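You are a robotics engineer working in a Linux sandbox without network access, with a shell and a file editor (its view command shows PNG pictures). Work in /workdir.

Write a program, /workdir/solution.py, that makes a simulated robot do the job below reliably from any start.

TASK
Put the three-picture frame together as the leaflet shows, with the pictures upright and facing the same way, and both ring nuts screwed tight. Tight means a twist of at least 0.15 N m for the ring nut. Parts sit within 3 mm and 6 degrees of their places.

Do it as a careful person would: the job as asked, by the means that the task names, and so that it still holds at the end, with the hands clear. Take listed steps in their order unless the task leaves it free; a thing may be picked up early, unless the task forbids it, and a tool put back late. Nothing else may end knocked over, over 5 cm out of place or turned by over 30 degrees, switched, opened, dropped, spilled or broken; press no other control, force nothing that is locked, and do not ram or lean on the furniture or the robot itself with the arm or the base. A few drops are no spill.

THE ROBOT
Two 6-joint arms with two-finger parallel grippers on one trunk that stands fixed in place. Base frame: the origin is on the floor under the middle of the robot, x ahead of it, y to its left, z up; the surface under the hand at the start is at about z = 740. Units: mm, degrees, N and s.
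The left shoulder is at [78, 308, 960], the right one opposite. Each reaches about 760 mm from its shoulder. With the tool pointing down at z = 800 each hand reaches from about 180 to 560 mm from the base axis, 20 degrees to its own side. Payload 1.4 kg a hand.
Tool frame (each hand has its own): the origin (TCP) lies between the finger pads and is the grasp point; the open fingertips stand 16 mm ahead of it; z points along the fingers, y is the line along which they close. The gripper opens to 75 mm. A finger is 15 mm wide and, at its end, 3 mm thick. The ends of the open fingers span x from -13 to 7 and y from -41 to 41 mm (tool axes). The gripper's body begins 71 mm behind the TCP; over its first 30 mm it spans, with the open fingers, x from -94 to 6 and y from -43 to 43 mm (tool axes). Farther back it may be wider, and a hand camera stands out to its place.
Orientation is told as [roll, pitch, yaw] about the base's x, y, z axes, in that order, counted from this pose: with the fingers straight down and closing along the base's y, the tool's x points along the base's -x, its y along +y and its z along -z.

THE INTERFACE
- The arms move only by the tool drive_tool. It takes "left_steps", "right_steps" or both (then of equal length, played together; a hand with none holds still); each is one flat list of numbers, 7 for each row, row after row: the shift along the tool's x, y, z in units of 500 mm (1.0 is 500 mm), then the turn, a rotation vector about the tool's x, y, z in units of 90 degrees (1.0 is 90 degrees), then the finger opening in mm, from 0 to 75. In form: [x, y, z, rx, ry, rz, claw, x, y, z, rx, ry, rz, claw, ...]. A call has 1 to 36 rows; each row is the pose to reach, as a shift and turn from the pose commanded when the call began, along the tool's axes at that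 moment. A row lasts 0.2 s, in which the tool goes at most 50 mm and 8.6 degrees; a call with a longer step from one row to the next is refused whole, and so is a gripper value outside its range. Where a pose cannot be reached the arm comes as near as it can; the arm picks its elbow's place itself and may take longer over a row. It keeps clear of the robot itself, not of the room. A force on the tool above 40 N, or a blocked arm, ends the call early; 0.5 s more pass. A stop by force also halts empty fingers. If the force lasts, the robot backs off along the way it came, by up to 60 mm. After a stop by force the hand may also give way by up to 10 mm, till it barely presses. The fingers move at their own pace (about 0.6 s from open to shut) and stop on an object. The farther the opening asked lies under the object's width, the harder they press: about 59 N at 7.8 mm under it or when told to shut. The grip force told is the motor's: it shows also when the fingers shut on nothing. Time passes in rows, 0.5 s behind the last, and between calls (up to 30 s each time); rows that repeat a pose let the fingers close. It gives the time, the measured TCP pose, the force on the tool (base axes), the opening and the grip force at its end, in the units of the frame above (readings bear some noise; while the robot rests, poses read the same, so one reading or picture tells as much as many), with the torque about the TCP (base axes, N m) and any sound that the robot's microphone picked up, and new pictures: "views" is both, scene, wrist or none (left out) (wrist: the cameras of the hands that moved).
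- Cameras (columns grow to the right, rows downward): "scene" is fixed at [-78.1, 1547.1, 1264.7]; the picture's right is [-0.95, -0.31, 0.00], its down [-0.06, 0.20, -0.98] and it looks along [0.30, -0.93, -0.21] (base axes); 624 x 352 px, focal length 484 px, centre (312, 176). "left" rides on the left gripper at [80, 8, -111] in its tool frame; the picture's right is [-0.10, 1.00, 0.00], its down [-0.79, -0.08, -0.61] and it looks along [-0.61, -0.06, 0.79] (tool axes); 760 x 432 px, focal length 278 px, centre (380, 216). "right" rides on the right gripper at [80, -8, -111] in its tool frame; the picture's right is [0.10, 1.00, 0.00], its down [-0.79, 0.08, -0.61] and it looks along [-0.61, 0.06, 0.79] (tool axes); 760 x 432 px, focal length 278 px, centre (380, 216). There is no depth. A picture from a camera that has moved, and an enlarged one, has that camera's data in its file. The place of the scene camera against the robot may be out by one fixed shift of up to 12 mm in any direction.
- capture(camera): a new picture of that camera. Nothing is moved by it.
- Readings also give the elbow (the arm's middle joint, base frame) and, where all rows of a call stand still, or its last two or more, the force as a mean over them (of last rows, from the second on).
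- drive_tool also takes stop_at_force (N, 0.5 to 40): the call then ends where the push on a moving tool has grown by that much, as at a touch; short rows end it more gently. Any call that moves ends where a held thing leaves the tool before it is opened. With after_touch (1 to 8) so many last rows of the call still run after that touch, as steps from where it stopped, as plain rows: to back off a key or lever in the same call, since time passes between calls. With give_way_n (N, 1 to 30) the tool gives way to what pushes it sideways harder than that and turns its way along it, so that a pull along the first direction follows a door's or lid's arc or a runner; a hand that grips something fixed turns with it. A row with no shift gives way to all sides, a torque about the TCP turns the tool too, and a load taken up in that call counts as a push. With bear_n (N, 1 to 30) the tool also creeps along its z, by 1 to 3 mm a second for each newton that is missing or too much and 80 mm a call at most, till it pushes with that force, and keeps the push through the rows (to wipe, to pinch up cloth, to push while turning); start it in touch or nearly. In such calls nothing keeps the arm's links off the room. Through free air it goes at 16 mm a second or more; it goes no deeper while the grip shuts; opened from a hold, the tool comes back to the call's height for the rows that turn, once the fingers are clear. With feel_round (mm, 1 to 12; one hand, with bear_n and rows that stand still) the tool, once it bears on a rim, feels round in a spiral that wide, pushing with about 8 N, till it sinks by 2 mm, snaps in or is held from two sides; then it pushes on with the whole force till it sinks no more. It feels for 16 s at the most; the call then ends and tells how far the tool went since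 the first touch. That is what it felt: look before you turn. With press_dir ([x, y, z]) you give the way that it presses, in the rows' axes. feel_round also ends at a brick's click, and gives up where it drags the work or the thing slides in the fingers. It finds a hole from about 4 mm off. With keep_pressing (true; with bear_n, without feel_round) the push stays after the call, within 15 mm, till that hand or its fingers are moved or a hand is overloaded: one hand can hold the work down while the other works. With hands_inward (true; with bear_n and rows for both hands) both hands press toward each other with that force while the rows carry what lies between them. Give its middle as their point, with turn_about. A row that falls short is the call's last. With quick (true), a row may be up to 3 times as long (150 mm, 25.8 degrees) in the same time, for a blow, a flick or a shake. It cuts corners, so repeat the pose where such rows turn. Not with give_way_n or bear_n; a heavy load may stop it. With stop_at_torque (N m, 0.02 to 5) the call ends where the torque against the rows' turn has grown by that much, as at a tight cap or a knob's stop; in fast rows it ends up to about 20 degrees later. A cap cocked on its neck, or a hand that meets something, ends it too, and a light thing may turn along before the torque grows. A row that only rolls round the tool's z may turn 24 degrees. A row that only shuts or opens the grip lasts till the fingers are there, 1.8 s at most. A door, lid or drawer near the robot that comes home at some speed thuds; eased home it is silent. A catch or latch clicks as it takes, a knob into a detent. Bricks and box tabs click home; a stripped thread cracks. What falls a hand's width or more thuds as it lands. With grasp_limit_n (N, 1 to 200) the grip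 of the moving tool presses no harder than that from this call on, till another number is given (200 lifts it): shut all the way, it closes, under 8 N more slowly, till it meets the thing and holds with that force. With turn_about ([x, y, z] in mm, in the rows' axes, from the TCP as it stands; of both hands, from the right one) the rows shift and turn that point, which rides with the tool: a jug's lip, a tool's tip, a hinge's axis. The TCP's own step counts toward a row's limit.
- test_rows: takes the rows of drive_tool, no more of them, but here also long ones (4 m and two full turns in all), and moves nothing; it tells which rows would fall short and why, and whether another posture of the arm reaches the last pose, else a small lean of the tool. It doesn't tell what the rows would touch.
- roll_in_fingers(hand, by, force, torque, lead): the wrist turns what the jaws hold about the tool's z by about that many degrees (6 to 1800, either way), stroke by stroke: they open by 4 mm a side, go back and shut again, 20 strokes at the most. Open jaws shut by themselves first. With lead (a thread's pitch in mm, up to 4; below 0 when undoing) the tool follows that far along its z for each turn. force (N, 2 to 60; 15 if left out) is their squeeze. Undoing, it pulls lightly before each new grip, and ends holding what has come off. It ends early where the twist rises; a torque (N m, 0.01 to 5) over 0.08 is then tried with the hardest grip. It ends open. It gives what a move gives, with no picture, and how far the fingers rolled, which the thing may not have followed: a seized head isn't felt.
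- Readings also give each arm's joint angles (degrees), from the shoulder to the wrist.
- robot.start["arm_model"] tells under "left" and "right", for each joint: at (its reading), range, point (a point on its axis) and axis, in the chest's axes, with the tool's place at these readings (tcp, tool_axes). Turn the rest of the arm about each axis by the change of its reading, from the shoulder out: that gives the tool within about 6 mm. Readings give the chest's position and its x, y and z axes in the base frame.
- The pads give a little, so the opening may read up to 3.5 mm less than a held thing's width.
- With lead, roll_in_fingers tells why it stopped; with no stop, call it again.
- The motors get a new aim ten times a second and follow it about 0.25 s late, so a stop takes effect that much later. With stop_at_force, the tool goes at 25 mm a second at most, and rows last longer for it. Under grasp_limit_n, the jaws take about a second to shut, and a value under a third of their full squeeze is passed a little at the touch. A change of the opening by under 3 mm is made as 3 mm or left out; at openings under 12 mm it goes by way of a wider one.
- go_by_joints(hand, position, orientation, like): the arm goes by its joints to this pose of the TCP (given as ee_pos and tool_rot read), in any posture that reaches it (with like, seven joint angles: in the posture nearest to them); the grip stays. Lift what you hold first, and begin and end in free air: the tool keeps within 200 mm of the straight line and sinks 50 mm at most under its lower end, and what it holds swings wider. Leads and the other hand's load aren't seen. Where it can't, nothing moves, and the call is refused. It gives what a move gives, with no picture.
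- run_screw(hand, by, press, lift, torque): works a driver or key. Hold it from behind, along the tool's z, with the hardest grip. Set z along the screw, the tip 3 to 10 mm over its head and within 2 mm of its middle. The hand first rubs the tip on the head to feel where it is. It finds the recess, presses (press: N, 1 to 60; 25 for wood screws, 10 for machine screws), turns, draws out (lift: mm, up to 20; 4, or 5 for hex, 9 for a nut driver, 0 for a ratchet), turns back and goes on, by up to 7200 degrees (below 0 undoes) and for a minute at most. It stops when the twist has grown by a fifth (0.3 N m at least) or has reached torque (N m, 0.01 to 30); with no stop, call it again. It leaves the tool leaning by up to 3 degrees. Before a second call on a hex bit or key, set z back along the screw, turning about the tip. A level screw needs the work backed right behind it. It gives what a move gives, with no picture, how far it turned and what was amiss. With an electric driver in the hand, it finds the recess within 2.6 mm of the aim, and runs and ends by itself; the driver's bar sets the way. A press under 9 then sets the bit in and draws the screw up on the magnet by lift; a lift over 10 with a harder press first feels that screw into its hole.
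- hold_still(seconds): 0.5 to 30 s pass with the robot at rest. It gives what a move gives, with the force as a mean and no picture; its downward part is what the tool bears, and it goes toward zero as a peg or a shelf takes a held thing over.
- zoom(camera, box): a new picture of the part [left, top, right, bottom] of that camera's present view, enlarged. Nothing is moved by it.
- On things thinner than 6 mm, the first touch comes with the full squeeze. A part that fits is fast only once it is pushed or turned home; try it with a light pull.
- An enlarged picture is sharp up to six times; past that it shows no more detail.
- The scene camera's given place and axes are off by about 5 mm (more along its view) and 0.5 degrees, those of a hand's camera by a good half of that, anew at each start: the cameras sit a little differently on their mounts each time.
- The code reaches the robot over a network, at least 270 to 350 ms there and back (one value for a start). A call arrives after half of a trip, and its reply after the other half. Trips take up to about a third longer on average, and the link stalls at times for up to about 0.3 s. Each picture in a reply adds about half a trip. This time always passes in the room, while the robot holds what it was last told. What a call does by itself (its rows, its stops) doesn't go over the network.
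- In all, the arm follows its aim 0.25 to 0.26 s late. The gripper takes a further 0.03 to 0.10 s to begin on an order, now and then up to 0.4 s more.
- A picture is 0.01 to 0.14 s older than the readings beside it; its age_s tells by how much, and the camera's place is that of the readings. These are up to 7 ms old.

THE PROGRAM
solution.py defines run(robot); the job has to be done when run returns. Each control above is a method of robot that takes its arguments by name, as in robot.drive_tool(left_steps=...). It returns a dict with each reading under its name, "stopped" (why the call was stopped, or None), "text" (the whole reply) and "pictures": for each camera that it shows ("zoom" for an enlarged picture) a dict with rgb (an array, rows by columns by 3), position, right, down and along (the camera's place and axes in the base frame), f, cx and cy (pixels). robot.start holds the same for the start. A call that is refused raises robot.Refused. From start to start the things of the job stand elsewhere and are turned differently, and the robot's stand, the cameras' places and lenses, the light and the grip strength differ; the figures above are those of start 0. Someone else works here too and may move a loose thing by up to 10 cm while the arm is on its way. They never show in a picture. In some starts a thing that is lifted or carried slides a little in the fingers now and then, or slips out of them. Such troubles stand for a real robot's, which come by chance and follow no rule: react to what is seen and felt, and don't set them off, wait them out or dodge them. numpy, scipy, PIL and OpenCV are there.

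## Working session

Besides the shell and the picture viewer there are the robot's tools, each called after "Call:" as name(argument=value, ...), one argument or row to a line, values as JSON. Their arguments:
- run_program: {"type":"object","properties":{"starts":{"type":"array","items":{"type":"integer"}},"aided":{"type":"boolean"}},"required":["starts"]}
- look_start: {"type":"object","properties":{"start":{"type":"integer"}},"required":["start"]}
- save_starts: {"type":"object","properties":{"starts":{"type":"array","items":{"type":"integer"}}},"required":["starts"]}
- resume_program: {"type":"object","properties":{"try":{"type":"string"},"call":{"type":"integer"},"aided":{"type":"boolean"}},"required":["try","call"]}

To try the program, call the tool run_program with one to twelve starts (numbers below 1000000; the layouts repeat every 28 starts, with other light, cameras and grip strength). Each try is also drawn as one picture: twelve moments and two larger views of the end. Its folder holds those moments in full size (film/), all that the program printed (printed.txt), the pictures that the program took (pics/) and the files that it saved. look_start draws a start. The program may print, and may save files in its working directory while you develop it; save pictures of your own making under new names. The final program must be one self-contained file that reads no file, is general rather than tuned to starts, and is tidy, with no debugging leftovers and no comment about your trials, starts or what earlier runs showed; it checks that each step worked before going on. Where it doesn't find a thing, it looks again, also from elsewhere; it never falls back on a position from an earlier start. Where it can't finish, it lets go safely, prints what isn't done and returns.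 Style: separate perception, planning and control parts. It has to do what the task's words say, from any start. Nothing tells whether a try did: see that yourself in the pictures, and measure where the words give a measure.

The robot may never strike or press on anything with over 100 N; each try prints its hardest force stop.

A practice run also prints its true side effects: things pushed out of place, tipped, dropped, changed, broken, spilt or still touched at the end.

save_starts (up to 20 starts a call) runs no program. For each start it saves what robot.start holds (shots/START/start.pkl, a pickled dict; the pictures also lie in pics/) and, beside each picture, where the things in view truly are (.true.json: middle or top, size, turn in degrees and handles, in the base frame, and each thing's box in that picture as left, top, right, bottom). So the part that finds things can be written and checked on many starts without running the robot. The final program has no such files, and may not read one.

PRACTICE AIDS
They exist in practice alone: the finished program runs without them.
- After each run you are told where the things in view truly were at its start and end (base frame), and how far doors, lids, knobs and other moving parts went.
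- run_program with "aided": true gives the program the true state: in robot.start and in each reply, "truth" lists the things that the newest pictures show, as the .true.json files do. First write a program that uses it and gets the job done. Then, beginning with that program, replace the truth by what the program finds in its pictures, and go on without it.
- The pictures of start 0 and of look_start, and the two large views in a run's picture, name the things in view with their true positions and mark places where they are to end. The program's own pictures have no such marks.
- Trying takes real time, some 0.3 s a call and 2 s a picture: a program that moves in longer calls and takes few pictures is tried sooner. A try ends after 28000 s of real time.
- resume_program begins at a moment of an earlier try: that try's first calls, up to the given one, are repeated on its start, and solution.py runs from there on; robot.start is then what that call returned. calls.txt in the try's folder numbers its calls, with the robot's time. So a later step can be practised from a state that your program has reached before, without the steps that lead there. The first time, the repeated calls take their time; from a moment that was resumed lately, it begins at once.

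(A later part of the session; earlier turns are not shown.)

```bash
cd /workdir; cat src/p30_parts.py src/p50_map.py
```

```text
# ======================================================================================================================
# The things of the job. Seen from the robot, x runs through the finished frame, y along it and z up.
# ======================================================================================================================

D = dict(rod=141.1, r=2.17, s1=40.57, s2=121.6, sx=10.35, sy=9.3, w=17.0, bz=-2.0, hz=-10.0, hin=17.6,
         px=10, py=8.95, gd=4.1, gw=3.35, pb=0.5, cw=35, ct=2.5, cb=0.5, hw=17, hl=150, hh=16, hr=3.4, hy=141.2, hb=12.2,
         nr=7.95, nh=13.95, nc=0.75, nz=25.2, nR=10.0, nt=2.03, nb=3.0, fx=6.3, fz=15.1, f2=-5.2, f3=-24.9, t1=3.12, t2=8.06)
TABLE = 740.0
FLOOR_GIVE = 4.5
RAIL_TOP = 777.0
SOCKET_DEPTH = 10.0
SOCKETS = (-121.6, -40.55, 40.55, 121.6)
ROD = 141.1
ROD_TOP = 96.0
HEAD_SEAT, HEAD_TOP = 70.8, 86.8
THREAD_START = 91.2
THREAD_PITCH = 0.8


def ring_of(points, z):
    return np.c_[points, np.full(len(points), z)]


def rectangle(x, y):
    return np.array([(x, -y), (x, y), (-x, y), (-x, -y)], float)


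def circle(radius, count=24):
    angles = np.arange(count) * 2 * np.pi / count
    return radius * np.c_[np.cos(angles), np.sin(angles)]


def finger_shape(opening, D=D):
    shape = Shape()
    for s in (-1, 1):
        y = s * opening / 2
        shape.mark((D["fx"], y, D["fz"]), (D["f2"], y, D["fz"]), -EZ, -s * EY, DARK)
        shape.mark((D["f2"], y, D["fz"]), (D["f3"], y, -8.9), EX, -s * EY, DARK)
        shape.mark((D["fx"], y + s * D["t1"], 13.1), (D["fx"], y + s * D["t2"], -14.9), EX, s * EY, DARK)
        shape.mark((D["fx"], y, D["fz"]), (D["fx"], y + s * 3, D["fz"]), EX, EZ, DARK)
    return shape


def foot_shape(D=D):
    """The foot rail in its holder, from the middle of its top face."""
    shape, w = Shape(), D["w"]
    shape.solid((-w, -150, -20), (w, 150, 0))
    for s in (-1, 1):
        shape.ridge((s * w, -150, 0), (s * w, 150, 0), EZ, s * EX, DARK)
        shape.ridge((-w, s * 149.8, 0), (w, s * 149.8, 0), EZ, s * EY, DARK, ANY)
        shape.mark((s * w, -140, D["bz"]), (s * w, 140, D["bz"]), s * EX, EZ, GOLD)
        shape.mark((s * D["hin"], -148, D["hz"]), (s * D["hin"], 148, D["hz"]), s * EX, -EZ, DARK)
        shape.cylinder((0, s * D["rod"], 3), (0, s * D["rod"], 81), D["r"], BRASS)
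        shape.cylinder((0, s * D["rod"], 84), (0, s * D["rod"], 93), 2.4, BRASS)
    for y in (-D["s2"], -D["s1"], D["s1"], D["s2"]):
        shape.patch(ring_of(rectangle(D["sx"], D["sy"]) + (0, y), 0), EZ, DARK)
    return shape


def post_shape(D=D):
    """A post from the middle of its lower end; the grooves face along y."""
    def section(inset):
        x, y, slot, floor = D["px"] - inset, D["py"] - inset, D["gw"] + inset, D["py"] - D["gd"] - inset
        half = np.array([(x, y), (slot, y), (slot, floor), (-slot, floor), (-slot, y), (-x, y)])
        return np.r_[half, -half]
    shape = Shape()
    shape.loft([ring_of(section(0), 0), ring_of(section(0), 86)], TEAL, ANY)
    shape.solid((D["gw"], -D["py"], 0), (D["px"], D["py"], 86))
    shape.solid((-D["px"], -D["py"], 0), (-D["gw"], D["py"], 86))
    shape.solid((-D["px"], D["gd"] - D["py"], 0), (D["px"], D["py"] - D["gd"], 86))
    return shape


def card_shape(D=D):
    """A picture from the middle of its lower edge; it faces along -x."""
    shape = Shape()
    shape.loft([ring_of(rectangle(D["ct"], D["cw"]), z) for z in (0, 70)], ANY, ANY)
    shape.solid((-2.5, -35, 0), (2.5, 35, 70))
    return shape


def head_shape(D=D):
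    """The head rail from the middle of its underside."""
    shape = Shape()
    shape.loft([ring_of(rectangle(D["hw"], D["hl"]), z) for z in (0, D["hh"])], DARK, ANY)
    shape.solid((-17, -150, 0), (17, 150, 16))
    for s in (-1, 1):
        shape.patch(ring_of(circle(D["hr"], 10) + (0, s * D["hy"]), D["hh"]), EZ, DARK)
        shape.mark((s * D["hw"], -140, D["hb"]), (s * D["hw"], 140, D["hb"]), s * EX, EZ, GOLD)
    return shape


def nut_shape(D=D):
    """A ring nut from the middle of its seating face; one looks through its ring along x."""
    shape, r, c, h = Shape(), D["nr"], D["nc"], D["nh"]
    shape.loft([ring_of(circle(radius), z) for radius, z in ((r - c, 0), (r, c), (r, h - c), (r - c, h))], BRASS)
    for box in ((5.4, 5.4), (7.1, 2.8), (2.8, 7.1)):
        shape.solid((-box[0], -box[1], 0), (box[0], box[1], h))
    ring = np.c_[np.zeros(12), circle(D["nR"], 12) + (0, D["nz"])]
    for a, b in zip(ring, np.roll(ring, -1, 0)):
        if a[2] + b[2] > 2 * D["nz"] - 17.5:
            shape.cylinder(a, b, D["nt"], BRASS)
    return shape


def tray_shape():
    """A tray from the middle of its underside."""
    shape = Shape(1.5, 0.5)
    shape.loft([ring_of(rectangle(161, 101), 0), ring_of(rectangle(165, 105), 11)], PALE)
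    return shape


def leaflet_shape():
    """The leaflet, which stands like a tent, from the middle of the table under it."""
    shape = Shape(2.0, 0.7)
    corners = np.array([(-96, 210, 0), (-96, -210, 0), (37, -210, 265), (37, 210, 265)], float)
    face = unit(np.array([-265.0, 0, 133]))
    for a, b in ((0, 1), (1, 2), (3, 0)):
        shape.mark(corners[a], corners[b], face, np.cross(corners[b] - corners[a], face), PALE)
    return shape


class Kind:
    """What things of one sort share: outline, boxes that hide (screen) and boxes to keep clear of (bounds)."""

    def __init__(self, name, shape, bounds):
        self.name, self.shape, self.bounds = name, shape, np.array(bounds, float)
        self.screen = shape.boxes if shape and len(shape.boxes) else self.bounds
        low, high = self.bounds[:, 0].min(0), self.bounds[:, 1].max(0)
        self.middle, self.size = (low + high) / 2, (high - low).max()

    @cached_property
    def balls(self):
        """Points along the edges of the bounds, and balls (x, y, z, radius) that fill them."""
        balls = []
        for low, high in self.bounds:
            radius = (high - low).min() / 2
            steps = [np.linspace(a + radius, b - radius, int(np.ceil((b - a - 2 * radius) / 9)) + 1) for a, b in zip(low, high)]
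            balls.append(ring_of(list(itertools.product(*steps)), radius))
            balls += [ring_of(np.linspace(a, b, int(np.abs(a - b).sum() / 14) + 2), 0)
                      for a, b in itertools.combinations(corners_of((low, high)), 2) if np.count_nonzero(a - b) == 1]
        return np.unique(np.concatenate(balls), axis=0)


FOOT = Kind("foot rail", foot_shape(), [((-17, -150, -20), (17, 150, 0)), ((-40, -167, -37), (40, 167, -10))]
            + [((-2.2, y - 2.2, 0), (2.2, y + 2.2, ROD_TOP)) for y in (-ROD, ROD)])
POST = Kind("post", post_shape(), [((-10, -9, 0), (10, 9, 86))])
CARD = Kind("picture", card_shape(), [((-2.5, -35, 0), (2.5, 35, 70))])
HEAD = Kind("head rail", head_shape(), [((-17, -150, 0), (17, 150, 16))])
NUT = Kind("ring nut", nut_shape(), [((-8, -8, 0), (8, 8, 14)), ((-2, -12, 14), (2, 12, 37))])
COLLAR = Kind("collar", None, [((-17, -16, -3), (17, 16, 13))])
STAND = Kind("picture stand", None, [((-10.5, -43, -3), (10.5, 43, 15))])
TRAY = Kind("tray", tray_shape(), [((-165, -105, 0), (165, 105, 5 - FLOOR_GIVE))]
            + [((x - 3, -105, 0), (x + 3, 105, 12 - FLOOR_GIVE)) for x in (-162, 162)]
            + [((-165, y - 3, 0), (165, y + 3, 12 - FLOOR_GIVE)) for y in (-102, 102)])
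PEG = Kind("peg", None, [((-2, -2, 0), (2, 2, 10))])
LEAFLET = Kind("leaflet", leaflet_shape(), [((-96 + 16 * k, -210, 0), (96, 210, 33 * (k + 1))) for k in range(8)])

RING = np.array([0, 0, 25.2])
LYING = shift(z=11.15) @ turn(1, 105)


# ======================================================================================================================
# Perception: one Kalman filter over the errors of both arms and the poses of all things
# ======================================================================================================================

class Hand:
    """Where a tool truly is: its arm's readings, put right by what has been learned of that arm.

    The errors are a nudge of each joint's seat, the joints' sag under the arm's weight, their backlash, a nudge of
    the tool that holds only near the present posture, and a nudge of the camera on its mount.
    """
    SEATS, SAG, BACKLASH, DRIFT, MOUNT = slice(0, 36), slice(36, 42), slice(42, 48), slice(48, 54), slice(54, 60)
    USUAL_TORQUES = np.array([0, 9, 5.5, 0.4, 0, 0])
    DRIFT_DOUBT = spread([0.8] * 3, [0.2] * 3)
    DOUBT = block_diag(spread(9, 3, 4, 0.6, 0.6, 0.8), spread(0.5, 0.4, 0.5, 0.3, 1.0, 0.2), spread(0.5, 0.4, 1.0, 0.2, 0.8, 0.25),
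                       spread(0.5, 0.4, 2.4, 0.1, 2.0, 0.1), spread(1.3, 0.4, 0.5, 1.4, 0.25, 0.1), spread(1.3, 1.8, 4.0, 0.25, 0.1, 1.7),
                       spread(0.01, 0.04, 0.4, 0.4, 0.5, 0.01), spread(0.04, 0.03, 0.03, 0.02, 0.04, 0.03),
                       DRIFT_DOUBT, spread([2.6] * 3, [0.25] * 3))

    def __init__(self, side):
        self.side, self.block = side, None
        self.errors = np.zeros(len(self.DOUBT))
        self.errors[self.BACKLASH] = 0.13, 0.03, 0.0, 0.0, 0.06, 0.03
        self.reading, self.play, self.opening = None, np.zeros(6), WIDEST

    @property
    def joints(self):
        return self.reading + self.errors[self.BACKLASH] * self.play

    def links(self, q):
        sag = self.errors[self.SAG] * (weight_torques(self.side, q) - self.USUAL_TORQUES)
        return links(self.side, q + sag, pose(JOINT_PLACES) @ nudge(self.errors[self.SEATS].reshape(6, 6)))

    def tool_at(self, q):
        return self.links(q)[..., 6, :, :] @ nudge(self.errors[self.DRIFT])

    def joints_for(self, T):
        """The joint angles that truly put the tool at T; NaN where it cannot be reached."""
        q = joints_for(self.side, T, loosely=True)
        for last in (False, False, True):
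            q = joints_for(self.side, tool_at(self.side, q) @ inv(self.tool_at(q)) @ T, loosely=not last)
        return q

    @property
    def pose(self):
        return self.tool_at(self.joints)

    @property
    def mount(self):
        return camera_mount(self.side) @ nudge(self.errors[self.MOUNT])

    @property
    def camera(self):
        return self.pose @ self.mount

    def jacobian(self, size):
        poses, J = self.links(self.joints), joint_jacobian(self.side, self.joints)
        seats = [adjoint(inv(poses[6]) @ joint @ inv(rotation)) for joint, rotation in zip(poses, joint_turns(self.side, self.joints))]
        load = weight_torques(self.side, self.joints) - self.USUAL_TORQUES
        H = np.zeros((6, size))
        H[:, self.block] = np.hstack(seats + [J * load, J * self.play, np.eye(6), np.zeros((6, 6))])
        return H

    def camera_jacobian(self, size):
        H = adjoint(inv(self.mount)) @ self.jacobian(size)
        H[:, self.block][:, self.MOUNT] = np.eye(6)
        return H

    def correct(self, step):
        self.errors += step


class Thing:
    """A thing of some kind, at a place on its carrier: a hand, another thing, or None for the table."""

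    def __init__(self, kind, place, carrier=None):
        self.kind, self.place, self.carrier, self.block = kind, place, carrier, None

    @property
    def pose(self):
        return self.place if self.carrier is None else self.carrier.pose @ self.place

    def jacobian(self, size):
        H = np.zeros((6, size)) if self.carrier is None else adjoint(inv(self.place)) @ self.carrier.jacobian(size)
        H[:, self.block] = np.eye(6)
        return H

    def correct(self, step):
        self.place = self.place @ nudge(step)


class Map:
    """The two hands, the things, and the joint covariance of all that is unknown about them."""

    def __init__(self):
        self.P, self.things = np.zeros((0, 0)), []
        self.hands = {side: Hand(side) for side in SENSE}
        for hand in self.hands.values():
            self._enter(hand, Hand.DOUBT)

    def _enter(self, body, doubt):
        body.block = slice(len(self.P), len(self.P) + len(doubt))
        self.P = block_diag(self.P, doubt)

    def add(self, kind, place, doubt, carrier=None):
        thing = Thing(kind, place, carrier)
        self._enter(thing, doubt)
        self.things.append(thing)
        return thing

    def remove(self, thing):
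        """Takes a thing off the map, with all that rides on it."""
        for rider in [rider for rider in self.things if rider.carrier is thing]:
            self.remove(rider)
        self.things.remove(thing)
        self.P = np.delete(np.delete(self.P, thing.block, 0), thing.block, 1)
        for other in self.things:
            if other.block.start > thing.block.start:
                other.block = slice(other.block.start - 6, other.block.stop - 6)

    def put(self, thing, place, doubt, carrier=None):
        """Forgets what was known of a thing's place and starts from this one."""
        thing.place, thing.carrier = place, carrier
        self.P[thing.block], self.P[:, thing.block] = 0, 0
        self.P[thing.block, thing.block] = doubt

    def hand_over(self, thing, carrier):
        """Lets a thing ride on another carrier from now on, where it is."""
        place, H = (thing.pose, thing.jacobian(len(self.P))) if carrier is None else self.relative(thing, carrier)[:2]
        self.P[thing.block] = H @ self.P
        self.P[:, thing.block] = self.P @ H.T
        thing.place, thing.carrier = place, carrier

    def loosen(self, thing, doubt):
        self.P[thing.block, thing.block] += doubt

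    def moved(self, hand, degrees):
        """The error that was local to a hand's posture fades as the arm leaves that posture."""
        keep = np.exp(-degrees / 30)
        drift = slice(hand.block.start + Hand.DRIFT.start, hand.block.start + Hand.DRIFT.stop)
        hand.errors[Hand.DRIFT] *= keep
        self.P[drift] *= keep
        self.P[:, drift] *= keep
        self.P[drift, drift] += (1 - keep ** 2) * Hand.DRIFT_DOUBT

    def jolted(self, hand):
        """A hand that bears on something lies a little elsewhere than its joints tell."""
        self.P[hand.block, hand.block][Hand.DRIFT, Hand.DRIFT] += Hand.DRIFT_DOUBT

    def _correct(self, step):
        for body in [*self.hands.values(), *self.things]:
            body.correct(step[body.block])

    def _update(self, H, gain, pull):
        """A Kalman step in information form: `pull` is the measurement times its information `gain`.
        Returns the matrix that turned the pull into the correction."""
        lever = self.P @ H.T @ np.linalg.inv(np.eye(len(H)) + gain @ H @ self.P @ H.T)
        self.P = self.P - lever @ gain @ H @ self.P
        self.P = (self.P + self.P.T) / 2
        self._correct(lever @ pull)
        return lever

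    def relative(self, body, base):
        """A body's pose on another body, the rows that tie its nudge to the state, and its covariance."""
        place = inv(base.pose) @ body.pose
        H = body.jacobian(len(self.P)) - adjoint(inv(place)) @ base.jacobian(len(self.P))
        return place, H, H @ self.P @ H.T

    def expect(self, body, hand):
        """The same for a body's pose in a hand's camera."""
        seen = inv(hand.camera) @ body.pose
        H = body.jacobian(len(self.P)) - adjoint(inv(seen)) @ hand.camera_jacobian(len(self.P))
        return seen, H, H @ self.P @ H.T + 1e-6 * np.eye(6)

    def saw(self, body, hand, fit, error):
        """Takes in a fit that was made with the present expectation as its prior, and whose shape has this error.
        From afar the size of a thing tells little of its distance. A second step makes up for the curvature of a
        large correction."""
        seen, H, doubt = self.expect(body, hand)
        ray = inv(seen)[:3, 3]
        if np.linalg.norm(ray) > 280:
            error = error + np.pad(np.outer(unit(ray), unit(ray)), (0, 3)) * (2.5 * (np.linalg.norm(ray) - 280) / body.kind.size) ** 2
        temper = np.linalg.inv(5 * np.eye(6) + fit.information @ error)
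        gain, pull = temper @ fit.information, temper @ (fit.information + np.linalg.inv(doubt)) @ offset(seen, fit.seen)
        lever = self._update(H, gain, pull)
        self._correct(lever @ gain @ offset(inv(hand.camera) @ body.pose, seen @ nudge(H @ lever @ pull)))

    def glimpsed(self, thing, hand, mm, degrees):
        """Takes in that a thing shows in the direction, and with the yaw, that it has on the map."""
        seen, H, _ = self.expect(thing, hand)
        ray = unit(inv(seen)[:3, 3])
        up = thing.pose[2, :3]
        self._update(H, block_diag((np.eye(3) - np.outer(ray, ray)) / mm ** 2, np.outer(up, up) / degrees ** 2), np.zeros(6))

    def rests(self, thing, point, height, sigma, base=None):
        """Takes in that a point of a thing is at this height, over the floor or over another thing's origin."""
        place, H = (thing.pose, thing.jacobian(len(self.P))) if base is None else self.relative(thing, base)[:2]
        row = np.r_[place[2, :3], np.radians(np.cross(point, place[2, :3]))][None] @ H
        self._update(row, np.eye(1) / sigma ** 2, np.array([height - apply(place, point)[2]]) / sigma ** 2)

    def blockers(self, hand, but=None):
        """What may hide something from a hand's camera."""
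        back = inv(hand.camera)
        found = [(back @ other.pose, gripper_boxes(other.opening), 0.7 if other is hand else 4.0)
                 for other in self.hands.values() if other is not but]
        return found + [(back @ thing.pose, thing.kind.screen, 0.5) for thing in self.things if thing is not but]
```

```bash
cd /workdir; cat src/p40_spot.py src/p60_plan.py src/p61_grips.py
```

```text
# ======================================================================================================================
# Perception: spotting things anywhere on the table by their colours
# ======================================================================================================================

@dataclass
class Clue:
    """How a kind of thing is spotted. Points and poses are given from the ground under the thing's middle."""
    colour: str             # shows at the points `inner`
    inner: np.ndarray
    against: str            # does not show at the points `outer`
    outer: np.ndarray
    rests: list             # the poses that the thing may have
    least: float            # the score that a place needs
    support: float = 0.65   # the share of the outline that then has to be found there
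    pieces: int = 15        # and the number of its pieces that have to show
    view: float = 0.85      # the share of the points that has to be in view
    step: float = 3         # places are tried on a grid of this size, at these yaws, from `nearest` mm ahead on
    yaws: range = range(1)
    nearest: float = 220
    level: float = TABLE + 4
    give: float = 2.5       # how far the level, the tilt and the yaw may be off
    sway: float = 0.4
    spin: float = 3.0


def rail_points(height):
    along = np.linspace(-144, 144, 19)
    return ("red", lattice((-10, 10), along, height),
            "red", np.r_[lattice((-34, 34), along[::3], height), lattice((-8, 0, 8), (-170, -160, 160, 170), height)])


def tray_rim(out):
    return np.r_[lattice((-165 - out, 165 + out), np.linspace(-90, 90, 6), 8), lattice(np.linspace(-140, 140, 8), (-105 - out, 105 + out), 8)]


CLUES = {
    FOOT: Clue(*rail_points(RAIL_TOP - TABLE), [shift(z=RAIL_TOP - TABLE)], 0.7, view=0.7, step=7, yaws=range(-24, 25, 3),
               level=TABLE, give=0.3, sway=0.1),
    HEAD: Clue(*rail_points(14), [np.eye(4)], 0.7, step=7, yaws=range(0, 180, 4)),
    TRAY: Clue("pale", tray_rim(-12), "pale", tray_rim(15), [np.eye(4)], 0.65, view=0.7, step=10, yaws=range(-90, 90, 5),
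               level=TABLE, give=0.5, sway=0.2),
    LEAFLET: Clue("pale", np.r_[lattice(-90, np.linspace(-195, 195, 9), 10), lattice(-71, np.linspace(-195, 195, 9), 50)],
                  "pale", np.r_[lattice(-110, np.linspace(-195, 195, 9), 0), lattice(-90, (-250, -230, 230, 250), (10, 30))],
                  [np.eye(4)], 0.6, pieces=13, view=0.6, step=10, yaws=range(-24, 25, 4), nearest=600, level=TABLE, give=1.0, sway=1.0),
    POST: Clue("teal", lattice((-5, 5), (-5, 5), np.linspace(20, 82, 5)), "teal", lattice(0, 0, (-12, -6, 108, 116)),
               [turn(2, yaw) for yaw in range(0, 180, 45)], 0.75, spin=15),
    CARD: Clue("art", lattice(0, np.linspace(-16, 16, 5), np.linspace(26, 46, 4)),
               "tinged", np.r_[lattice(0, (-32, 32), (22, 50, 66)), lattice(0, (-15, 0, 15), 66)],
               [turn(2, yaw) for yaw in (-25, 0, 25)], 0.2, view=0.99, spin=10),
    NUT: Clue("brass", lattice((-8, -3, 3, 8), (-8, -3, 3, 8), 9), "brass", ring_of(circle(30, 10), 9),
              [turn(2, yaw) @ shift(x=-14) @ LYING for yaw in range(0, 360, 40)] + [turn(2, yaw) for yaw in range(0, 180, 45)],
              0.25, pieces=32, view=0.75, sway=7, spin=15),
}
ART_HUES = {"flower": 10.0, "elephant": 55.0, "fish": -130.0}


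def chroma(rgb):
    """How red (against green) and how yellow (against blue) colours are, whatever their brightness."""
    return -np.diff(np.log(rgb + 8), axis=-1)


class Overview:
    """A whole picture, with its colours told against the table's own."""
    RANGE = 580

    def __init__(self, shot, camera):
        self.shot, tones = shot, chroma(shot.smooth)
        pixels = shot.project(apply(inv(camera), lattice(np.arange(280, 640, 10), np.arange(-520, 521, 10), TABLE)))
        samples = shot.lookup(tones, pixels[shot.inside(pixels)])
        wood = np.median(samples[np.argsort(samples.sum(1))][int(0.6 * len(samples)):int(0.85 * len(samples))], 0)
        red, yellow = np.moveaxis(tones - wood, -1, 0)
        around = cv2.medianBlur(np.clip(128 + 100 * yellow, 0, 255).astype(np.uint8), 41) / 100 - 1.28
        self.colours = {"red": (red - 0.04) / 0.1, "pale": (-red - 0.04) / 0.06, "teal": (-red - 0.3) / 0.15,
                        "art": np.maximum(red - 0.12, -yellow - 0.42) / 0.15, "tinged": np.minimum((red + 0.08) / 0.15, 0.6),
                        "brass": (yellow - around - 0.04) / 0.35}

    def open_view(self, blockers):
        """Which pixels show none of the blockers."""
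        columns, rows = (np.arange(1.5, size, 4) for size in self.shot.size)
        shut = hidden(2000 * self.shot.rays(lattice(rows, columns)[:, ::-1]), blockers).reshape(len(rows), -1)
        return cv2.resize(np.uint8(~shut), self.shot.rgb.shape[1::-1], interpolation=cv2.INTER_NEAREST)

    def guess(self, clue, camera, blockers, taken):
        """The likeliest place on the ground for a thing, away from the places `taken`; None if there is none."""
        shot, spots = self.shot, lattice(np.arange(clue.nearest, 900, clue.step), np.arange(-650, 650, clue.step), clue.level)
        spots = spots[np.linalg.norm(spots - camera[:3, 3], axis=1) < self.RANGE + np.ptp(clue.inner[:, 1]) / 2]
        for place in taken:
            spots = spots[np.linalg.norm((spots - place[:3, 3])[:, :2], axis=1) > 12 + 0.5 * np.ptp(clue.inner[:, :2], axis=0).max()]
        free = self.open_view(blockers)
        colours = [np.float32(np.clip(self.colours[name], 0, 1) * free) for name in (clue.colour, clue.against)]
        best, least = None, clue.least
        for yaw in clue.yaws:
            sums = []
            for points, colour in zip((clue.inner, clue.outer), colours):
                pixels = shot.project(apply(inv(camera), spots)[:, None] + apply(turn(2, yaw), points) @ camera[:3, :3])
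                inside = shot.inside(pixels)
                sums.append([(shot.lookup(image, pixels) * inside).mean(1) for image in (colour, free)])
            (inner, seen), (outer, seen_around) = sums
            scores = (inner / np.maximum(seen, 0.1) - outer / np.maximum(seen_around, 0.3)) * np.sqrt(seen) * (seen + seen_around > 2 * clue.view)
            if len(scores) and scores.max() > least:
                best, least = pose(spots[scores.argmax()]) @ turn(2, yaw), scores.max()
        SCORE[0] = least
        return best


def art_hue(shot, seen):
    """The hue, in degrees, of what is painted on a picture that stands at the pose `seen` in the camera."""
    tones = chroma(shot.lookup(shot.smooth, shot.project(apply(seen, lattice(-2.5, np.arange(-31, 32), np.arange(20, 67))))))
    tones -= np.median(tones[np.argsort(np.linalg.norm(tones, axis=1))[:len(tones) // 3]], 0)
    painted = tones[np.argsort(-np.linalg.norm(tones, axis=1))[:len(tones) // 5]]
    return np.degrees(np.arctan2(*np.median(painted, 0)[::-1]))


# ======================================================================================================================
# Planning: clearance, routes and viewpoints
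# ======================================================================================================================

class Trouble(Exception):
    """A step cannot go on as planned."""


Grip = namedtuple("Grip", "tool width opening cost sink final", defaults=[0.0, True])
Move = namedtuple("Move", "cost hand grip place final")

TRUNK = np.array([((-300, -440, 0), (160, 440, 880)), ((-300, -380, 0), (115, 380, 1100))], float)
ARM_BOXES = {1: np.array([((-45, -45, -45), (45, 45, 309))], float), 2: np.array([((-45, -45, -45), (290, 45, 105))], float)}


def box_distance(points, boxes):
    """How far points lie outside the nearest box; below zero inside one."""
    beyond = np.maximum(boxes[:, 0] - points[..., None, :], points[..., None, :] - boxes[:, 1])
    return (np.linalg.norm(np.maximum(beyond, 0), axis=-1) + np.minimum(beyond.max(-1), 0)).min(-1)


def strain(q):
    """How near a posture is to a straight elbow or to the end of a joint's range; infinite where there is none."""
    room = np.minimum(q - JOINT_RANGES[0], JOINT_RANGES[1] - q) / (15, 15, 45, 15, 15, 12)
    return np.nan_to_num(np.square(np.maximum(1 - room, 0)).sum(-1), nan=np.inf)


def joint_path(side, corners, length=32.0, degrees=6.0):
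    """Joint angles, row by row, along straight joint-space legs; the tool starts and stops softly."""
    fine = np.concatenate([np.linspace(a, b, 40)[bool(k):] for k, (a, b) in enumerate(zip(corners, corners[1:]))])
    steps = offset(tool_at(side, fine[:-1]), tool_at(side, fine[1:]))
    rows = np.r_[0, np.cumsum(np.maximum(np.linalg.norm(steps[:, :3], axis=1) / length, np.linalg.norm(steps[:, 3:], axis=1) / degrees))]
    pace = np.ones(int(rows[-1]) + 3)
    pace[[0, -1]], pace[[1, -2]] = 0.3, 0.7
    marks = np.cumsum(pace) / pace.sum() * rows[-1]
    return np.stack([np.interp(marks, rows, column) for column in fine.T], 1)


class Planner:
    """Finds poses and routes that are within reach and clear of everything on the map."""
    DETOUR = 0.45

    def __init__(self, world):
        self.world = world

    def clearance(self, T, balls, but=()):
        """For each pose, the gap between balls that ride on it and the table and the things that are not carried."""
        points = apply(T, balls[:, :3])
        gap = points[..., 2] - TABLE + FLOOR_GIVE
        for thing in self.world.things:
            if thing not in but and not isinstance(thing.carrier, Hand):
                local = apply(inv(thing.pose), points)
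                around = np.array([thing.kind.bounds[:, 0].min(0), thing.kind.bounds[:, 1].max(0)])
                near = np.all((local > around[0] - 90) & (local < around[1] + 90), -1)
                gap[near] = np.minimum(gap[near], box_distance(local[near], thing.kind.bounds))
        return (gap - balls[:, 3]).min(-1)

    def elbow_room(self, hand, q):
        """For each posture, the gap between the hand with its forearm and the rest of the robot."""
        poses = hand.links(q)
        balls = gripper_balls(hand.opening)[::3]
        forearm = np.array([(x, 0, 55) for x in (60, 130, 190, 245)], float)
        points = np.concatenate([apply(poses[:, 6], balls[:, :3]), apply(poses[:, 2], forearm)], 1)
        other = next(h for h in self.world.hands.values() if h is not hand)
        theirs = other.links(other.joints)
        bulk = np.array([((-94, -62, -260), (110, 62, -50)), ((-60, -50, -50), (8, 50, 16))], float)
        gap = np.min([box_distance(apply(inv(theirs[k]), points), boxes) for k, boxes in {6: bulk, **ARM_BOXES}.items()], 0)
        gap = (gap - np.r_[balls[:, 3], [45] * 4]).min(1)
        return np.minimum(gap, (box_distance(points[:, :-4], TRUNK) - balls[:, 3]).min(1))

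    def bulk(self, hand):
        """The balls of a hand and of what it carries."""
        loads = [np.c_[apply(t.place, t.kind.balls[:, :3]), t.kind.balls[:, 3]] for t in self.world.things if t.carrier is hand]
        return np.concatenate([gripper_balls(hand.opening)] + loads)

    def raised(self, hand, q, height):
        """Postures that take the tool straight up, and draw it in toward the shoulder where it has to be."""
        T = tool_at(hand.side, q)
        inward = unit((shoulder(hand.side) - T[:3, 3]) * (1, 1, 0))
        for drawn in (0, 0.3, 0.6, 1.0):
            way = joints_for(hand.side, pose(np.outer(np.linspace(0, height, 1 + height // 25), drawn * inward + EZ)) @ T)
            if np.isfinite(way).all():
                return [q, *way[1:]]
        return [q]

    def route(self, hand, goal):
        """Joint angles that lead to the posture `goal`, over the things if the straight way is not clear."""
        if not np.isfinite(goal).all():
            raise Trouble(f"the {hand.side} arm cannot reach")
        start, balls = hand.joints, self.bulk(hand)
        ends = np.minimum(self.clearance(hand.tool_at(np.array([start, goal])), balls), 20)
        options = []
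        for first, last in sorted(itertools.product((0, 50, 100, 150), repeat=2), key=sum):
            corners = self.raised(hand, start, first) + self.raised(hand, goal, last)[::-1]
            probe = joint_path(hand.side, corners, 8.0, 3.0)
            poses = hand.tool_at(probe)
            aside = [np.linalg.norm(poses[:, :2, 3] - poses[k, :2, 3], axis=1) + np.abs(probe - probe[k])[:, 4:].max(1) for k in (0, -1)]
            wanted = np.minimum(np.minimum(ends[0] + 0.3 * aside[0], ends[1] + 0.3 * aside[1]) - 2, 20)
            short = max((wanted - self.clearance(poses, balls)).max(), (15 - self.elbow_room(hand, probe[::3])).max())
            if short <= 0:
                return joint_path(hand.side, corners)
            options.append((short, corners))
        short, corners = min(options, key=lambda option: option[0])
        note('ROUTE short', short)
        if short > 10:
            raise Trouble(f"the {hand.side} arm has no clear way")
        return joint_path(hand.side, corners)

    def viewpoint(self, hand, point, distance, wanted=None, room=25.0):
        """A posture in which the camera sees a point past the fingertips, if given looking along `wanted`."""
        azimuth = np.degrees(np.arctan2(*(point - shoulder(hand.side))[1::-1]))
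        swing, lean, roll, far = (g.ravel() for g in np.meshgrid(np.arange(-90, 91, 30), np.arange(-10, 71, 10),
                                                                 np.arange(-90, 91, 30), (1.0, 1.25, 1.6)))
        R = turn(2, azimuth + swing) @ turn(1, -lean) @ turn(2, roll) @ FINGERS_DOWN
        ray = unit(np.array([-0.36, 0, 1]))
        poses = pose(point) @ R @ pose(-hand.mount[:3, 3] - np.outer(distance * far, ray))
        q = hand.joints_for(poses)
        cost = 0.5 * strain(q) + np.abs(q - hand.joints).max(1) / 150 + 2 * (far - 1)
        cost += 3 * (1 - ((R[:, :3, :3] @ ray) @ unit(np.atleast_2d((0.5, 0, -1) if wanted is None else wanted)).T).max(1))
        balls = self.bulk(hand)
        screens = [(hand.camera @ seen, boxes, grow) for seen, boxes, grow in self.world.blockers(hand, hand)]
        for k in np.argsort(np.nan_to_num(cost, nan=np.inf))[:min(200, np.isfinite(cost).sum())]:
            back = inv(poses[k] @ hand.mount)
            sight = apply(back, [point])
            if (self.clearance(poses[k:k + 1], balls)[0] > room and self.elbow_room(hand, q[k:k + 1])[0] > 40
                    and not hidden(sight - 30 * unit(sight), [(back @ T, boxes, grow) for T, boxes, grow in screens])[0]):
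                return q[k]
        raise Trouble(f"the {hand.side} camera cannot be brought there")

    def effort(self, hand, places, grips, but=(), gap=3.0):
        """How awkward each grip is on a thing at these places (the first is where it is taken or let go), with the
        hand's way in and way up; infinite where it is impossible."""
        tools = stack([places])[None] @ stack([grip.tool for grip in grips])[:, None]
        ways = np.concatenate([tools, tools[:, :1] @ shift(z=-45), shift(z=25) @ tools[:, -1:]], 1)
        strains = strain(hand.joints_for(ways))
        cost = strains.mean(1) + 3 * strains[:, :-2].max(1)
        for k in np.flatnonzero(np.isfinite(cost)):
            balls = gripper_balls(grips[k].opening)
            room = min(self.clearance(ways[k], balls, but).min(), self.clearance(ways[k, :1], gripper_balls(grips[k].width + 6), but)[0],
                       (box_distance(apply(ways[k], balls[:, :3]), TRUNK) - balls[:, 3]).min() - 12)
            cost[k] += np.inf if room < gap else 0.2 * np.exp((gap - room) / 5)
        return cost

    def next_move(self, thing, grips, goals, spots=(), shunned=()):
        """The first move on the easiest way to one of the goals, by way of spots on the table where that is needed:
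        the cost of the whole way, the hand, the grip, and where to put the thing. Tool poses near the shunned
        ones have failed before."""
        hands = list(self.world.hands.values())
        own = [thing] + [rider for rider in self.world.things if rider.carrier is thing]

        def efforts(places, but):
            return np.array([[self.effort(hand, place, grips, but) for hand in hands] for place in places])

        here = efforts([thing.pose], [thing])[0] + [grip.cost for grip in grips]
        for tool in shunned:
            here += 0.5 * np.exp(-np.square(offset(tool, thing.pose @ stack([grip.tool for grip in grips])) / 20).sum(1))
        keep = [k for k, grip in enumerate(grips) if grip.final or k in np.argsort(here.min(0))[:12]]
        grips, here = [grips[k] for k in keep], here[:, keep]
        base = np.array([grip.cost if grip.final else np.inf for grip in grips])
        places, there, rest = list(goals), efforts(goals, own) + np.where(np.isfinite(base), 0, np.inf), np.zeros(len(goals))
        if (here + there).min() > self.DETOUR and len(spots):
            places, there = places + list(spots), np.concatenate([there, efforts(spots, own)])
            rest = np.r_[rest, np.full(len(spots), np.inf)]
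            for _ in range(3):
                onward = (there + rest[:, None, None]).min(0) + base
                rest[len(goals):] = (there[len(goals):] + onward).min((1, 2)) + self.DETOUR
        total = here + there + rest[:, None, None]
        place, hand, grip = np.unravel_index(total.argmin(), total.shape)
        return Move(total.min(), hands[hand], grips[grip], stack([places[place]])[0], place < len(goals))


def grip_at(point, frame, lean, bite=0.0):
    """The tool's pose with its fingers `lean` degrees off the frame's -z, and `point` `bite` mm ahead of the TCP."""
    return pose(point) @ frame @ turn(1, -lean) @ FINGERS_DOWN @ shift(z=-bite)


def post_grips():
    by_grooves = [Grip(grip_at((0, 0, 70), turn(2, yaw), lean), 17.9, 42, (lean - 15) ** 2 / 4000 + 0.4 * (lean < 0))
                  for yaw in (0, 180) for lean in range(-30, 51, 10)]
    by_faces = [Grip(grip_at((0, 0, 70), turn(2, yaw), lean), 20.0, 42, 0.1 + (lean - 5) ** 2 / 2500 + 0.4 * (lean < 0))
                for yaw in (90, 270) for lean in range(-30, 51, 10)]
    return by_grooves + by_faces


def card_grips():
    return [Grip(grip_at((0, 0, 60), np.eye(4), lean, 8), 70.0, WIDEST, (lean - 25) ** 2 / 2000) for lean in range(5, 51, 5)]


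def head_grips():
    return [Grip(grip_at((0, 0, 8), turn(2, yaw) @ shift(x=along), lean, 11.5 - lean / 12), 34.0, 56, (lean - 20) ** 2 / 3000 + (along / 130) ** 2)
            for yaw in (90, 270) for along in (0, -35, -70) for lean in range(0, 41, 10)]


def lying_tool(point, frame, lean, width, height):
    """The tool's pose on a point of a nut that lies as LYING tells, with the lowest fingertip this high."""
    tool = grip_at(apply(LYING, point), frame, lean, 10)
    tips = apply(tool, gripper_balls(width + 6)[:, :3])
    lowest = tips[np.abs(tips[:, 2] - tips[:, 2].min()) < 0.5].mean(0)
    aside = (apply(LYING, point) - lowest) @ frame[:3, 0] * frame[:3, 0] * (1, 1, 0) * min(abs(lean) / 30, 1) * (0.6 if lean > 0 else 0.3)
    return inv(LYING) @ pose(aside) @ shift(z=height - lowest[2]) @ tool


def lying_nut_grips():
    """Grips across the barrel, the higher ones for a nut next to a rim, and across the edges of the ring."""
    grips = []
    for yaw, skew, lean, roll in itertools.product((0, 180), (-30, -15, 0, 15, 30), (-12, 0, 15, 30, 42), (-30, -15, 0, 15, 30)):
        for height in (1.5, 6.5) if abs(roll) < 20 else (1.0,):
            tool = lying_tool((0, 0, 6), turn(2, yaw + skew) @ turn(0, roll), lean, 16.0, height - 0.1 * abs(roll) * (height > 5))
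            cost = (lean ** 2 + 3 * roll ** 2 + 4 * skew ** 2) / 12000 + 0.3 * (height > 5)
            grips.append(Grip(tool, 16.0 + abs(skew) / 8, 30, cost, 0.0, skew == 0 and abs(roll) < 20 and height < 5))
    return grips + [Grip(lying_tool(RING, turn(2, 0), -32, 24.0, 0.7), 24.0, 42, 0.15, 1.5)]


def standing_nut_grips():
    return [turning_grip(yaw, lean) for yaw in (0, 70, 90, 110, 180, 250, 270, 290) for lean in (10, 20, 30, 40)]


def turning_grip(yaw, lean):
    """A grip from above on an upright nut: on its barrel, or at a yaw of 0 or 180 on the edges of its ring."""
    return Grip(grip_at((0, 0, 7), turn(2, yaw), lean, 16), 16.0 if yaw % 180 else 24.0, 44, lean ** 2 / 8000 + 0.1 * (yaw % 180 == 0))
```

```bash
cd /workdir; cat src/p70_ctrl.py src/p80_skills.py
```

```text
# ======================================================================================================================
# Control: the link to the robot, and arms that make up for their own friction
# ======================================================================================================================

class Link:
    """Makes the calls, and hands every reading on to the map."""

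    def __init__(self, robot, world):
        self.robot, self.world = robot, world
        self.read(robot.start)

    def call(self, control, **arguments):
        try:
            reply = getattr(self.robot, control)(**arguments)
        except self.robot.Refused as refusal:
            raise Trouble(f"{control} was refused: {refusal}") from refusal
        self.read(reply)
        return reply

    def read(self, reply):
        for side, hand in self.world.hands.items():
            if side + "_ee_pos" not in reply:
                continue
            q = np.delete(np.array(reply[side + "_joint angles"], float), 2)
            tool = pose(reply[side + "_ee_pos"], Rotation.from_euler("xyz", reply[side + "_tool_rot"], degrees=True).as_matrix())
            J = joint_jacobian(side, q)
            q += np.linalg.solve(J.T @ J + 0.5 * np.eye(6), J.T @ offset(tool_at(side, q), tool @ FINGERS_DOWN))
            if hand.reading is not None:
                hand.play = np.clip(hand.play - (q - hand.reading) / 0.15, -1, 1)
                self.world.moved(hand, np.abs(q - hand.reading).max())
            hand.reading, hand.opening = q, float(reply[side + "_grip_width"])


class Arm:
    """Moves one hand. A joint stops short of its command by a lag that depends on the way it last went;
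    the commands lead by that lag, which is learned as the arm moves."""
    FRICTION = np.array([0.38, 0.8, 0.68, 0.42, 0.42, 0.4])

    def __init__(self, link, hand):
        self.link, self.hand, self.side = link, hand, hand.side
        self.commanded, self.jaws = None, WIDEST
        self.centre, self.band = np.zeros(6), self.FRICTION.copy()
        self.synchronise()

    def synchronise(self):
        """Gives the arm an absolute command, so that the rows that follow start from a known pose."""
        q = np.clip(self.hand.reading + self.centre, *JOINT_RANGES)
        self.commanded = tool_at(self.side, q)
        angles = Rotation.from_matrix((self.commanded @ inv(FINGERS_DOWN))[:3, :3]).as_euler("xyz", degrees=True)
        self.link.call("go_by_joints", hand=self.side, position=self.commanded[:3, 3].tolist(), orientation=angles.tolist(),
                       like=np.insert(q, 2, 0).tolist())

    def send(self, poses, jaws=None, **options):
        """Commands these poses, a row each. Any stop is trouble, unless it only tells that something shifted in the
        jaws as they moved."""
        standing, self.jaws = jaws is not None, self.jaws if jaws is None else float(jaws)
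        while len(poses):
            rows = np.c_[offset(self.commanded, poses) / (500, 500, 500, 90, 90, 90), np.full(len(poses), self.jaws)][:36]
            rows = rows[np.maximum.accumulate(np.linalg.norm(rows[:, 3:6], axis=1)) < 1.9]
            reply = self.link.call("drive_tool", **{self.side + "_steps": rows.ravel().tolist()}, **options)
            self.commanded, poses = poses[len(rows) - 1], poses[len(rows):]
            astray = np.linalg.norm(self.commanded[:3, 3] - tool_at(self.side, self.hand.reading)[:3, 3]) > 35
            if reply["stopped"] or astray:
                self.synchronise()
                if not standing:
                    raise Trouble(f"the {self.side} arm was stopped: {reply['stopped'] or 'it fell short'}")
                return self.link.call("drive_tool", **{self.side + "_steps": [0, 0, 0, 0, 0, 0, self.jaws] * 3})
        return reply

    def follow(self, path, learn=0.4, **options):
        """Takes the joints along a path. Where nothing is in the way, the share `learn` of the miss corrects the lag."""
        hand, path = self.hand, np.asarray(path, float)
        if not np.isfinite(path).all():
            raise Trouble(f"the {self.side} arm cannot reach")
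        anchor = hand.joints
        way, run, aims = np.zeros(6), np.zeros(6), []
        for q in path:
            going = np.abs(q - anchor) > np.where(way == np.sign(q - anchor), 0.0, 0.03)
            turned = going & (np.sign(q - anchor) != way)
            run = np.where(turned, 0, run) + going * np.abs(q - anchor)
            way, anchor = np.where(going, np.sign(q - anchor), way), np.where(going, q, anchor)
            aims.append(anchor + way * self.band * np.interp(run, (0, 0.1, 0.8, 2), (0.2, 0.62, 0.8, 1)))
        poses = tool_at(self.side, np.array(aims) + self.centre)
        reply = self.send(stack([self.commanded @ nudge(offset(self.commanded, poses[0]) / 2), poses]), **options)
        hand.play = np.where(run > 1.0, -way, hand.play)
        short = learn * np.clip(anchor - hand.joints, -1, 1) * (run > 0.5)
        self.centre += 0.8 * short
        self.band = np.clip(self.band + 0.2 * short * way, 0.6 * self.FRICTION, 1.5 * self.FRICTION)
        return reply

    def glide(self, *goals, pace=6.0, about=(0, 0, 0), **options):
        """Goes through the tool poses on straight lines for the tool's point `about`, by `pace` mm a row.
        A wrist joint that would only stick and slip is held still, and the big joints make up for it."""
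        hand, point = self.hand, pose(about)
        corners = [T @ point for T in (hand.pose, *goals)]
        poses = []
        for a, b in zip(corners, corners[1:]):
            d = offset(a, b)
            count = int(max(np.linalg.norm(d[:3]) / pace, np.linalg.norm(d[3:]) / min(0.6 * pace, 5.0))) + 1
            poses.append(a @ nudge(np.outer(np.arange(1, count + 1) / count, d)) @ inv(point))
        path = hand.joints_for(stack(poses))
        still = (np.abs(path - hand.joints).max(0) < 0.55) & (np.arange(6) > 2)
        J = (adjoint(inv(point)) @ joint_jacobian(self.side, hand.joints))[:3]
        withheld = (path - hand.joints) * still
        path = path - withheld + np.pad(withheld @ np.linalg.solve(J[:, :3], J).T, ((0, 0), (0, 3)))
        return self.follow(path, **options)

    def trim(self, step):
        """Turns some joints by small angles. Each swings out first, so that it always comes in from the same side."""
        out = -np.array([1.2, 1.8, 1.8, 2, 2, 2.5]) * (step != 0)
        self.follow(self.hand.joints + step + np.outer((0.7, 1, 1, 0.75, 0.5, 0.3, 0.15, 0.05, 0), out), learn=0.7)

    def dip(self, degrees):
        """Lowers the tool by the shoulder alone: the other joints stay stuck, so the way is known exactly."""
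        self.follow(self.hand.joints + np.outer(np.linspace(0.2, 1, 5), degrees * np.eye(6)[1]), learn=0)

    def set_jaws(self, opening, rows=3, **options):
        return self.send(stack([self.commanded] * rows), opening, **options)


class Eye:
    """Takes pictures with one hand's camera and corrects the map by them."""

    def __init__(self, link, hand):
        self.link, self.world, self.hand = link, link.world, hand
        first = Shot(link.robot.start["pictures"][hand.side])
        self.focal, self.size = first.f, first.size

    def shoot(self, points=None, margin=12.0):
        """The whole picture, or the closest enlargement that shows these points with a margin in mm."""
        if points is not None:
            seen = apply(inv(self.hand.camera), np.reshape(points, (-1, 3)))
            pixels = self.focal * seen[:, :2] / np.maximum(seen[:, 2:], 1) + self.size / 2
            rim = self.focal * margin / max(seen[:, 2].min(), 50)
            half = self.size / 2 * max(1 / 6, ((np.ptp(pixels, axis=0) + 2 * rim) / self.size).max())
            if half[0] < 0.42 * self.size[0]:
                middle = np.clip((pixels.min(0) + pixels.max(0)) / 2, half, self.size - half)
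                reply = self.link.call("zoom", camera=self.hand.side, box=np.r_[middle - half, middle + half].tolist())
                return Shot(reply["pictures"]["zoom"])
        return Shot(self.link.call("capture", camera=self.hand.side)["pictures"][self.hand.side])

    def trial(self, shot, body, shape=None):
        """Fits a thing where it is expected; it counts as found if enough of its outline lies there."""
        seen, _, doubt = self.world.expect(body, self.hand)
        shape = shape or body.kind.shape
        fit = fit_shape(shape, seen, shot, self.world.blockers(self.hand, body), doubt + shape.error)
        step = offset(seen, fit.seen)
        fit.found = fit.support > 0.55 and fit.pieces >= 8 and step @ np.linalg.solve(doubt + shape.error, step) < 60
        return fit

    def fit(self, shot, body, shape=None):
        """Fits a thing, and corrects the map if it is found."""
        fit = self.trial(shot, body, shape)
        if fit.found:
            self.world.saw(body, self.hand, fit, (shape or body.kind.shape).error)
        return fit


# ======================================================================================================================
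# Control: skills
# ======================================================================================================================

class Worker:
    """Looks at things, takes them, carries them and lowers them into places."""

    def __init__(self, robot):
        self.world = Map()
        self.link, self.planner = Link(robot, self.world), Planner(self.world)
        self.left, self.right = self.hands = tuple(self.world.hands.values())
        self.arms = {hand: Arm(self.link, hand) for hand in self.hands}
        self.eyes = {hand: Eye(self.link, hand) for hand in self.hands}
        self.move, self.home, self.shunned = None, None, []

    def other(self, hand):
        return self.left if hand is self.right else self.right

    def go(self, hand, q):
        self.arms[hand].follow(self.planner.route(hand, q))

    def park(self, hand):
        q = joints_for(hand.side, shift(260, -430 * SENSE[hand.side], 1000) @ FINGERS_DOWN)
        if np.abs(q - hand.joints).max() > 3:
            self.go(hand, q)

    def calibrate(self, hand):
        """Finds where the camera sits on the hand, from the fingers that it sees."""
        for opening in (30, 48):
            self.arms[hand].set_jaws(opening)
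            shot = self.eyes[hand].shoot(apply(hand.pose, [(0, -opening / 2, 5), (0, opening / 2, 5)]))
            self.eyes[hand].fit(shot, hand, finger_shape(hand.opening))

    def look(self, hand, thing, *others, also=np.zeros((0, 3)), margin=10.0):
        """Fits a thing, and others with it, in the closest picture that the camera gives from where it is."""
        shot = self.eyes[hand].shoot(np.r_[apply(thing.pose, thing.kind.balls[:, :3]), also], margin)
        return [self.eyes[hand].fit(shot, body).found for body in (*others, thing)][-1]

    def take(self, hand, thing, grip):
        arm = self.arms[hand]
        self.park(self.other(hand))
        arm.set_jaws(grip.opening, 1)
        self.go(hand, hand.joints_for(thing.pose @ grip.tool @ shift(z=-45)))
        self.shunned.append(thing.pose @ grip.tool)
        if not self.look(hand, thing, margin=15):
            self.world.loosen(thing, spread([3] * 3, [3] * 3))
            if not self.look(hand, thing, margin=25):
                raise Trouble(f"the {thing.kind.name} is not where it was")
        room = min((grip.opening - grip.width) / 2 - 1.5, 3.0)
        for _ in range(4):
            arm.glide(thing.pose @ grip.tool @ shift(z=-22), pace=8, learn=0.7)
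            self.look(hand, thing)
            note('  near', offset(thing.pose @ grip.tool @ shift(z=-22), hand.pose))
            if abs(offset(hand.pose, thing.pose @ grip.tool @ shift(z=-22))[1]) < room:
                break
            arm.glide(thing.pose @ grip.tool @ shift(z=-40), pace=10, learn=0)
        arm.glide(shift(z=-grip.sink) @ thing.pose @ grip.tool, pace=7, learn=0)
        for rider in self.world.things:
            if rider.carrier is thing:
                self.world.hand_over(rider, None)
        miss, self.home = offset(thing.pose @ grip.tool, hand.pose), thing.pose
        arm.set_jaws(0, 2)
        note('take', thing.kind.name, hand.side, 'miss', miss, 'width', hand.opening)
        if not -5.0 < hand.opening - grip.width < 1.5:
            raise Trouble(f"the {thing.kind.name} is not in the fingers")
        lever = adjoint(grip.tool)
        self.world.put(thing, inv(grip.tool @ nudge(miss * (1, 0, 1, 0, 1, 0))), lever @ (spread(2, 1, 2, 5, 8, 5) if thing.kind is NUT else spread(1, 0.3, 1, 0.4, 1.5, 0.4)) @ lever.T, hand)
        arm.glide(shift(z=25) @ hand.pose, pace=8, learn=0)
        self.check_hold(thing)
        self.shunned.pop()

    def check_hold(self, thing, *others, **framing):
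        """Looks at a thing in the fingers, where it may have slid."""
        lever = adjoint(inv(thing.place))
        self.world.loosen(thing, lever @ spread(0.3, 0.05, 0.3, 0.1, 0.5, 0.1) @ lever.T)
        if not self.look(thing.carrier, thing, *others, **framing):
            self.world.loosen(thing, lever @ spread(4, 0.3, 4, 1, 8, 1) @ lever.T)
            if not self.look(thing.carrier, thing, margin=25):
                raise Trouble(f"the {thing.kind.name} is not seen in the fingers")

    def carry(self, thing, place):
        self.go(thing.carrier, thing.carrier.joints_for(place @ inv(thing.place)))

    def let_go(self, thing, opening, base=None):
        hand = thing.carrier
        self.world.hand_over(thing, base)
        self.world.loosen(thing, spread([1] * 3, [1] * 3))
        self.arms[hand].set_jaws(opening, 3)
        self.arms[hand].glide(hand.pose @ shift(z=-40), pace=10, learn=0)

    def put_down(self, thing, place, opening):
        hand = thing.carrier
        self.carry(thing, shift(z=20) @ place)
        self.check_hold(thing)
        for depth in (5, 9, 13):
            self.arms[hand].glide(shift(z=-depth) @ place @ inv(thing.place), pace=4, learn=0)
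            note('put down', depth, thing.pose[:3, 3] - place[:3, 3])
            if thing.pose[2, 3] - place[2, 3] > 2.5 - depth:
                break
        self.let_go(thing, opening)

    def fetch(self, thing, grips, goals, spots=()):
        """Gets a thing into a hand in such a way that it can be brought to one of the goals."""
        for _ in range(5):
            if thing.carrier is None:
                self.move = move = self.planner.next_move(thing, grips, goals, spots, self.shunned)
                note('move', thing.kind.name, '%.2f' % move.cost, move.hand.side, 'lean %.0f' % (180 - tilt_of(move.grip.tool)), move.grip.width, move.place[:3, 3], move.final)
                if not np.isfinite(move.cost):
                    break
                self.take(move.hand, thing, move.grip)
            if self.move.final:
                return self.move
            self.put_down(thing, self.move.place, self.move.grip.opening)
            self.world.loosen(thing, spread([1] * 3, [2] * 3))
            self.look(self.move.hand, thing)
        raise Trouble(f"no way was found to take the {thing.kind.name}")

    def held(self):
        return next((thing for thing in self.world.things if isinstance(thing.carrier, Hand)), None)

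    def draw_clear(self, hand):
        """Takes a hand straight up, till it is clear of everything along with what it holds."""
        poses = shift(z=np.arange(0.0, 121, 10)) @ hand.pose
        poses = poses[np.minimum.accumulate(np.isfinite(hand.joints_for(poses)).all(1))]
        clear = np.flatnonzero(self.planner.clearance(poses, self.planner.bulk(hand)) > 15) if len(poses) else []
        if len(poses) > 1 and 0 not in clear:
            self.arms[hand].glide(poses[clear[0] if len(clear) else -1], pace=8, learn=0)

    def aim(self, thing, base, place, points, look, within, height=8.0):
        """Hovers a held thing over its pose `place` on `base`, such that a dip of the shoulder brings its `points`
        `within` so many mm (along x and y) of where they are then. `look()` brings the map up to date.
        Returns the degrees of dip for each mm, and the height that the thing hovers at."""
        hand = thing.carrier
        arm, joints = self.arms[hand], [0, 1, 2, 5][:2 + len(points)]

        def misses(q):
            now, lower = (apply(inv(base.pose) @ hand.tool_at(q + dip * np.eye(6)[1]) @ thing.place, points) for dip in (0, 1))
            away = now - apply(place, points)
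            aside = (away - (lower - now) * away[:, 2:] / (lower - now)[:, 2:])[:, :2]
            return np.r_[(aside / within).ravel(), (away[:, 2].min() - height) / 3], (now - lower)[:, 2].mean()

        arm.glide(*(base.pose @ shift(z=np.array([height + 10, height + 2])) @ place @ inv(thing.place)), about=apply(thing.place, points).mean(0))
        look()
        trims, fresh = 0, True
        while trims < 14:
            miss = misses(hand.joints)[0]
            note('  aim', trims, 'seen' if fresh else '    ', miss[:-1].reshape(-1, 2).ravel() * np.tile(within, len(points)), 'h %.1f' % (height + 3 * miss[-1]), offset(base.pose @ place, thing.pose)[3:])
            if np.abs(miss).max() < 1 + 0.06 * trims:
                if fresh:
                    break
                look()
                fresh = True
                continue
            J = np.array([misses(hand.joints + 0.1 * np.eye(6)[k])[0] - miss for k in joints]).T / 0.1
            choices = [list(some) for count in range(1, len(joints) + 1) for some in itertools.combinations(range(len(joints)), count)]
            steps = [-np.linalg.solve(J[:, some].T @ J[:, some] + 0.05 * np.eye(len(some)), J[:, some].T @ miss) for some in choices]
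            best = np.argmin([np.linalg.norm(miss + J[:, some] @ step) + 0.3 * len(some) for some, step in zip(choices, steps)])
            step = np.eye(6)[joints][choices[best]].T @ np.clip(steps[best], -3, 3)
            before = hand.joints
            arm.trim(step)
            note('      trim', step, hand.joints - before - step)
            trims, fresh = trims + 1, False
        miss, sink = misses(hand.joints)
        return 1 / sink, height + 3 * miss[-1]

    def peck(self, thing, base, place, points, look, within, depth):
        rate, height = self.aim(thing, base, place, points, look, within)
        self.arms[thing.carrier].dip(rate * (height + depth))
        note('  PECK c%d' % CALLS[0], *(apply(inv(base.pose) @ thing.pose, points) - apply(place, points)))
        return rate

    def lower(self, thing, base, places, about=(0, 0, 0), pace=4.0):
        self.arms[thing.carrier].glide(*(base.pose @ stack(places) @ inv(thing.place)), about=apply(thing.place, about), pace=pace, learn=0)
```

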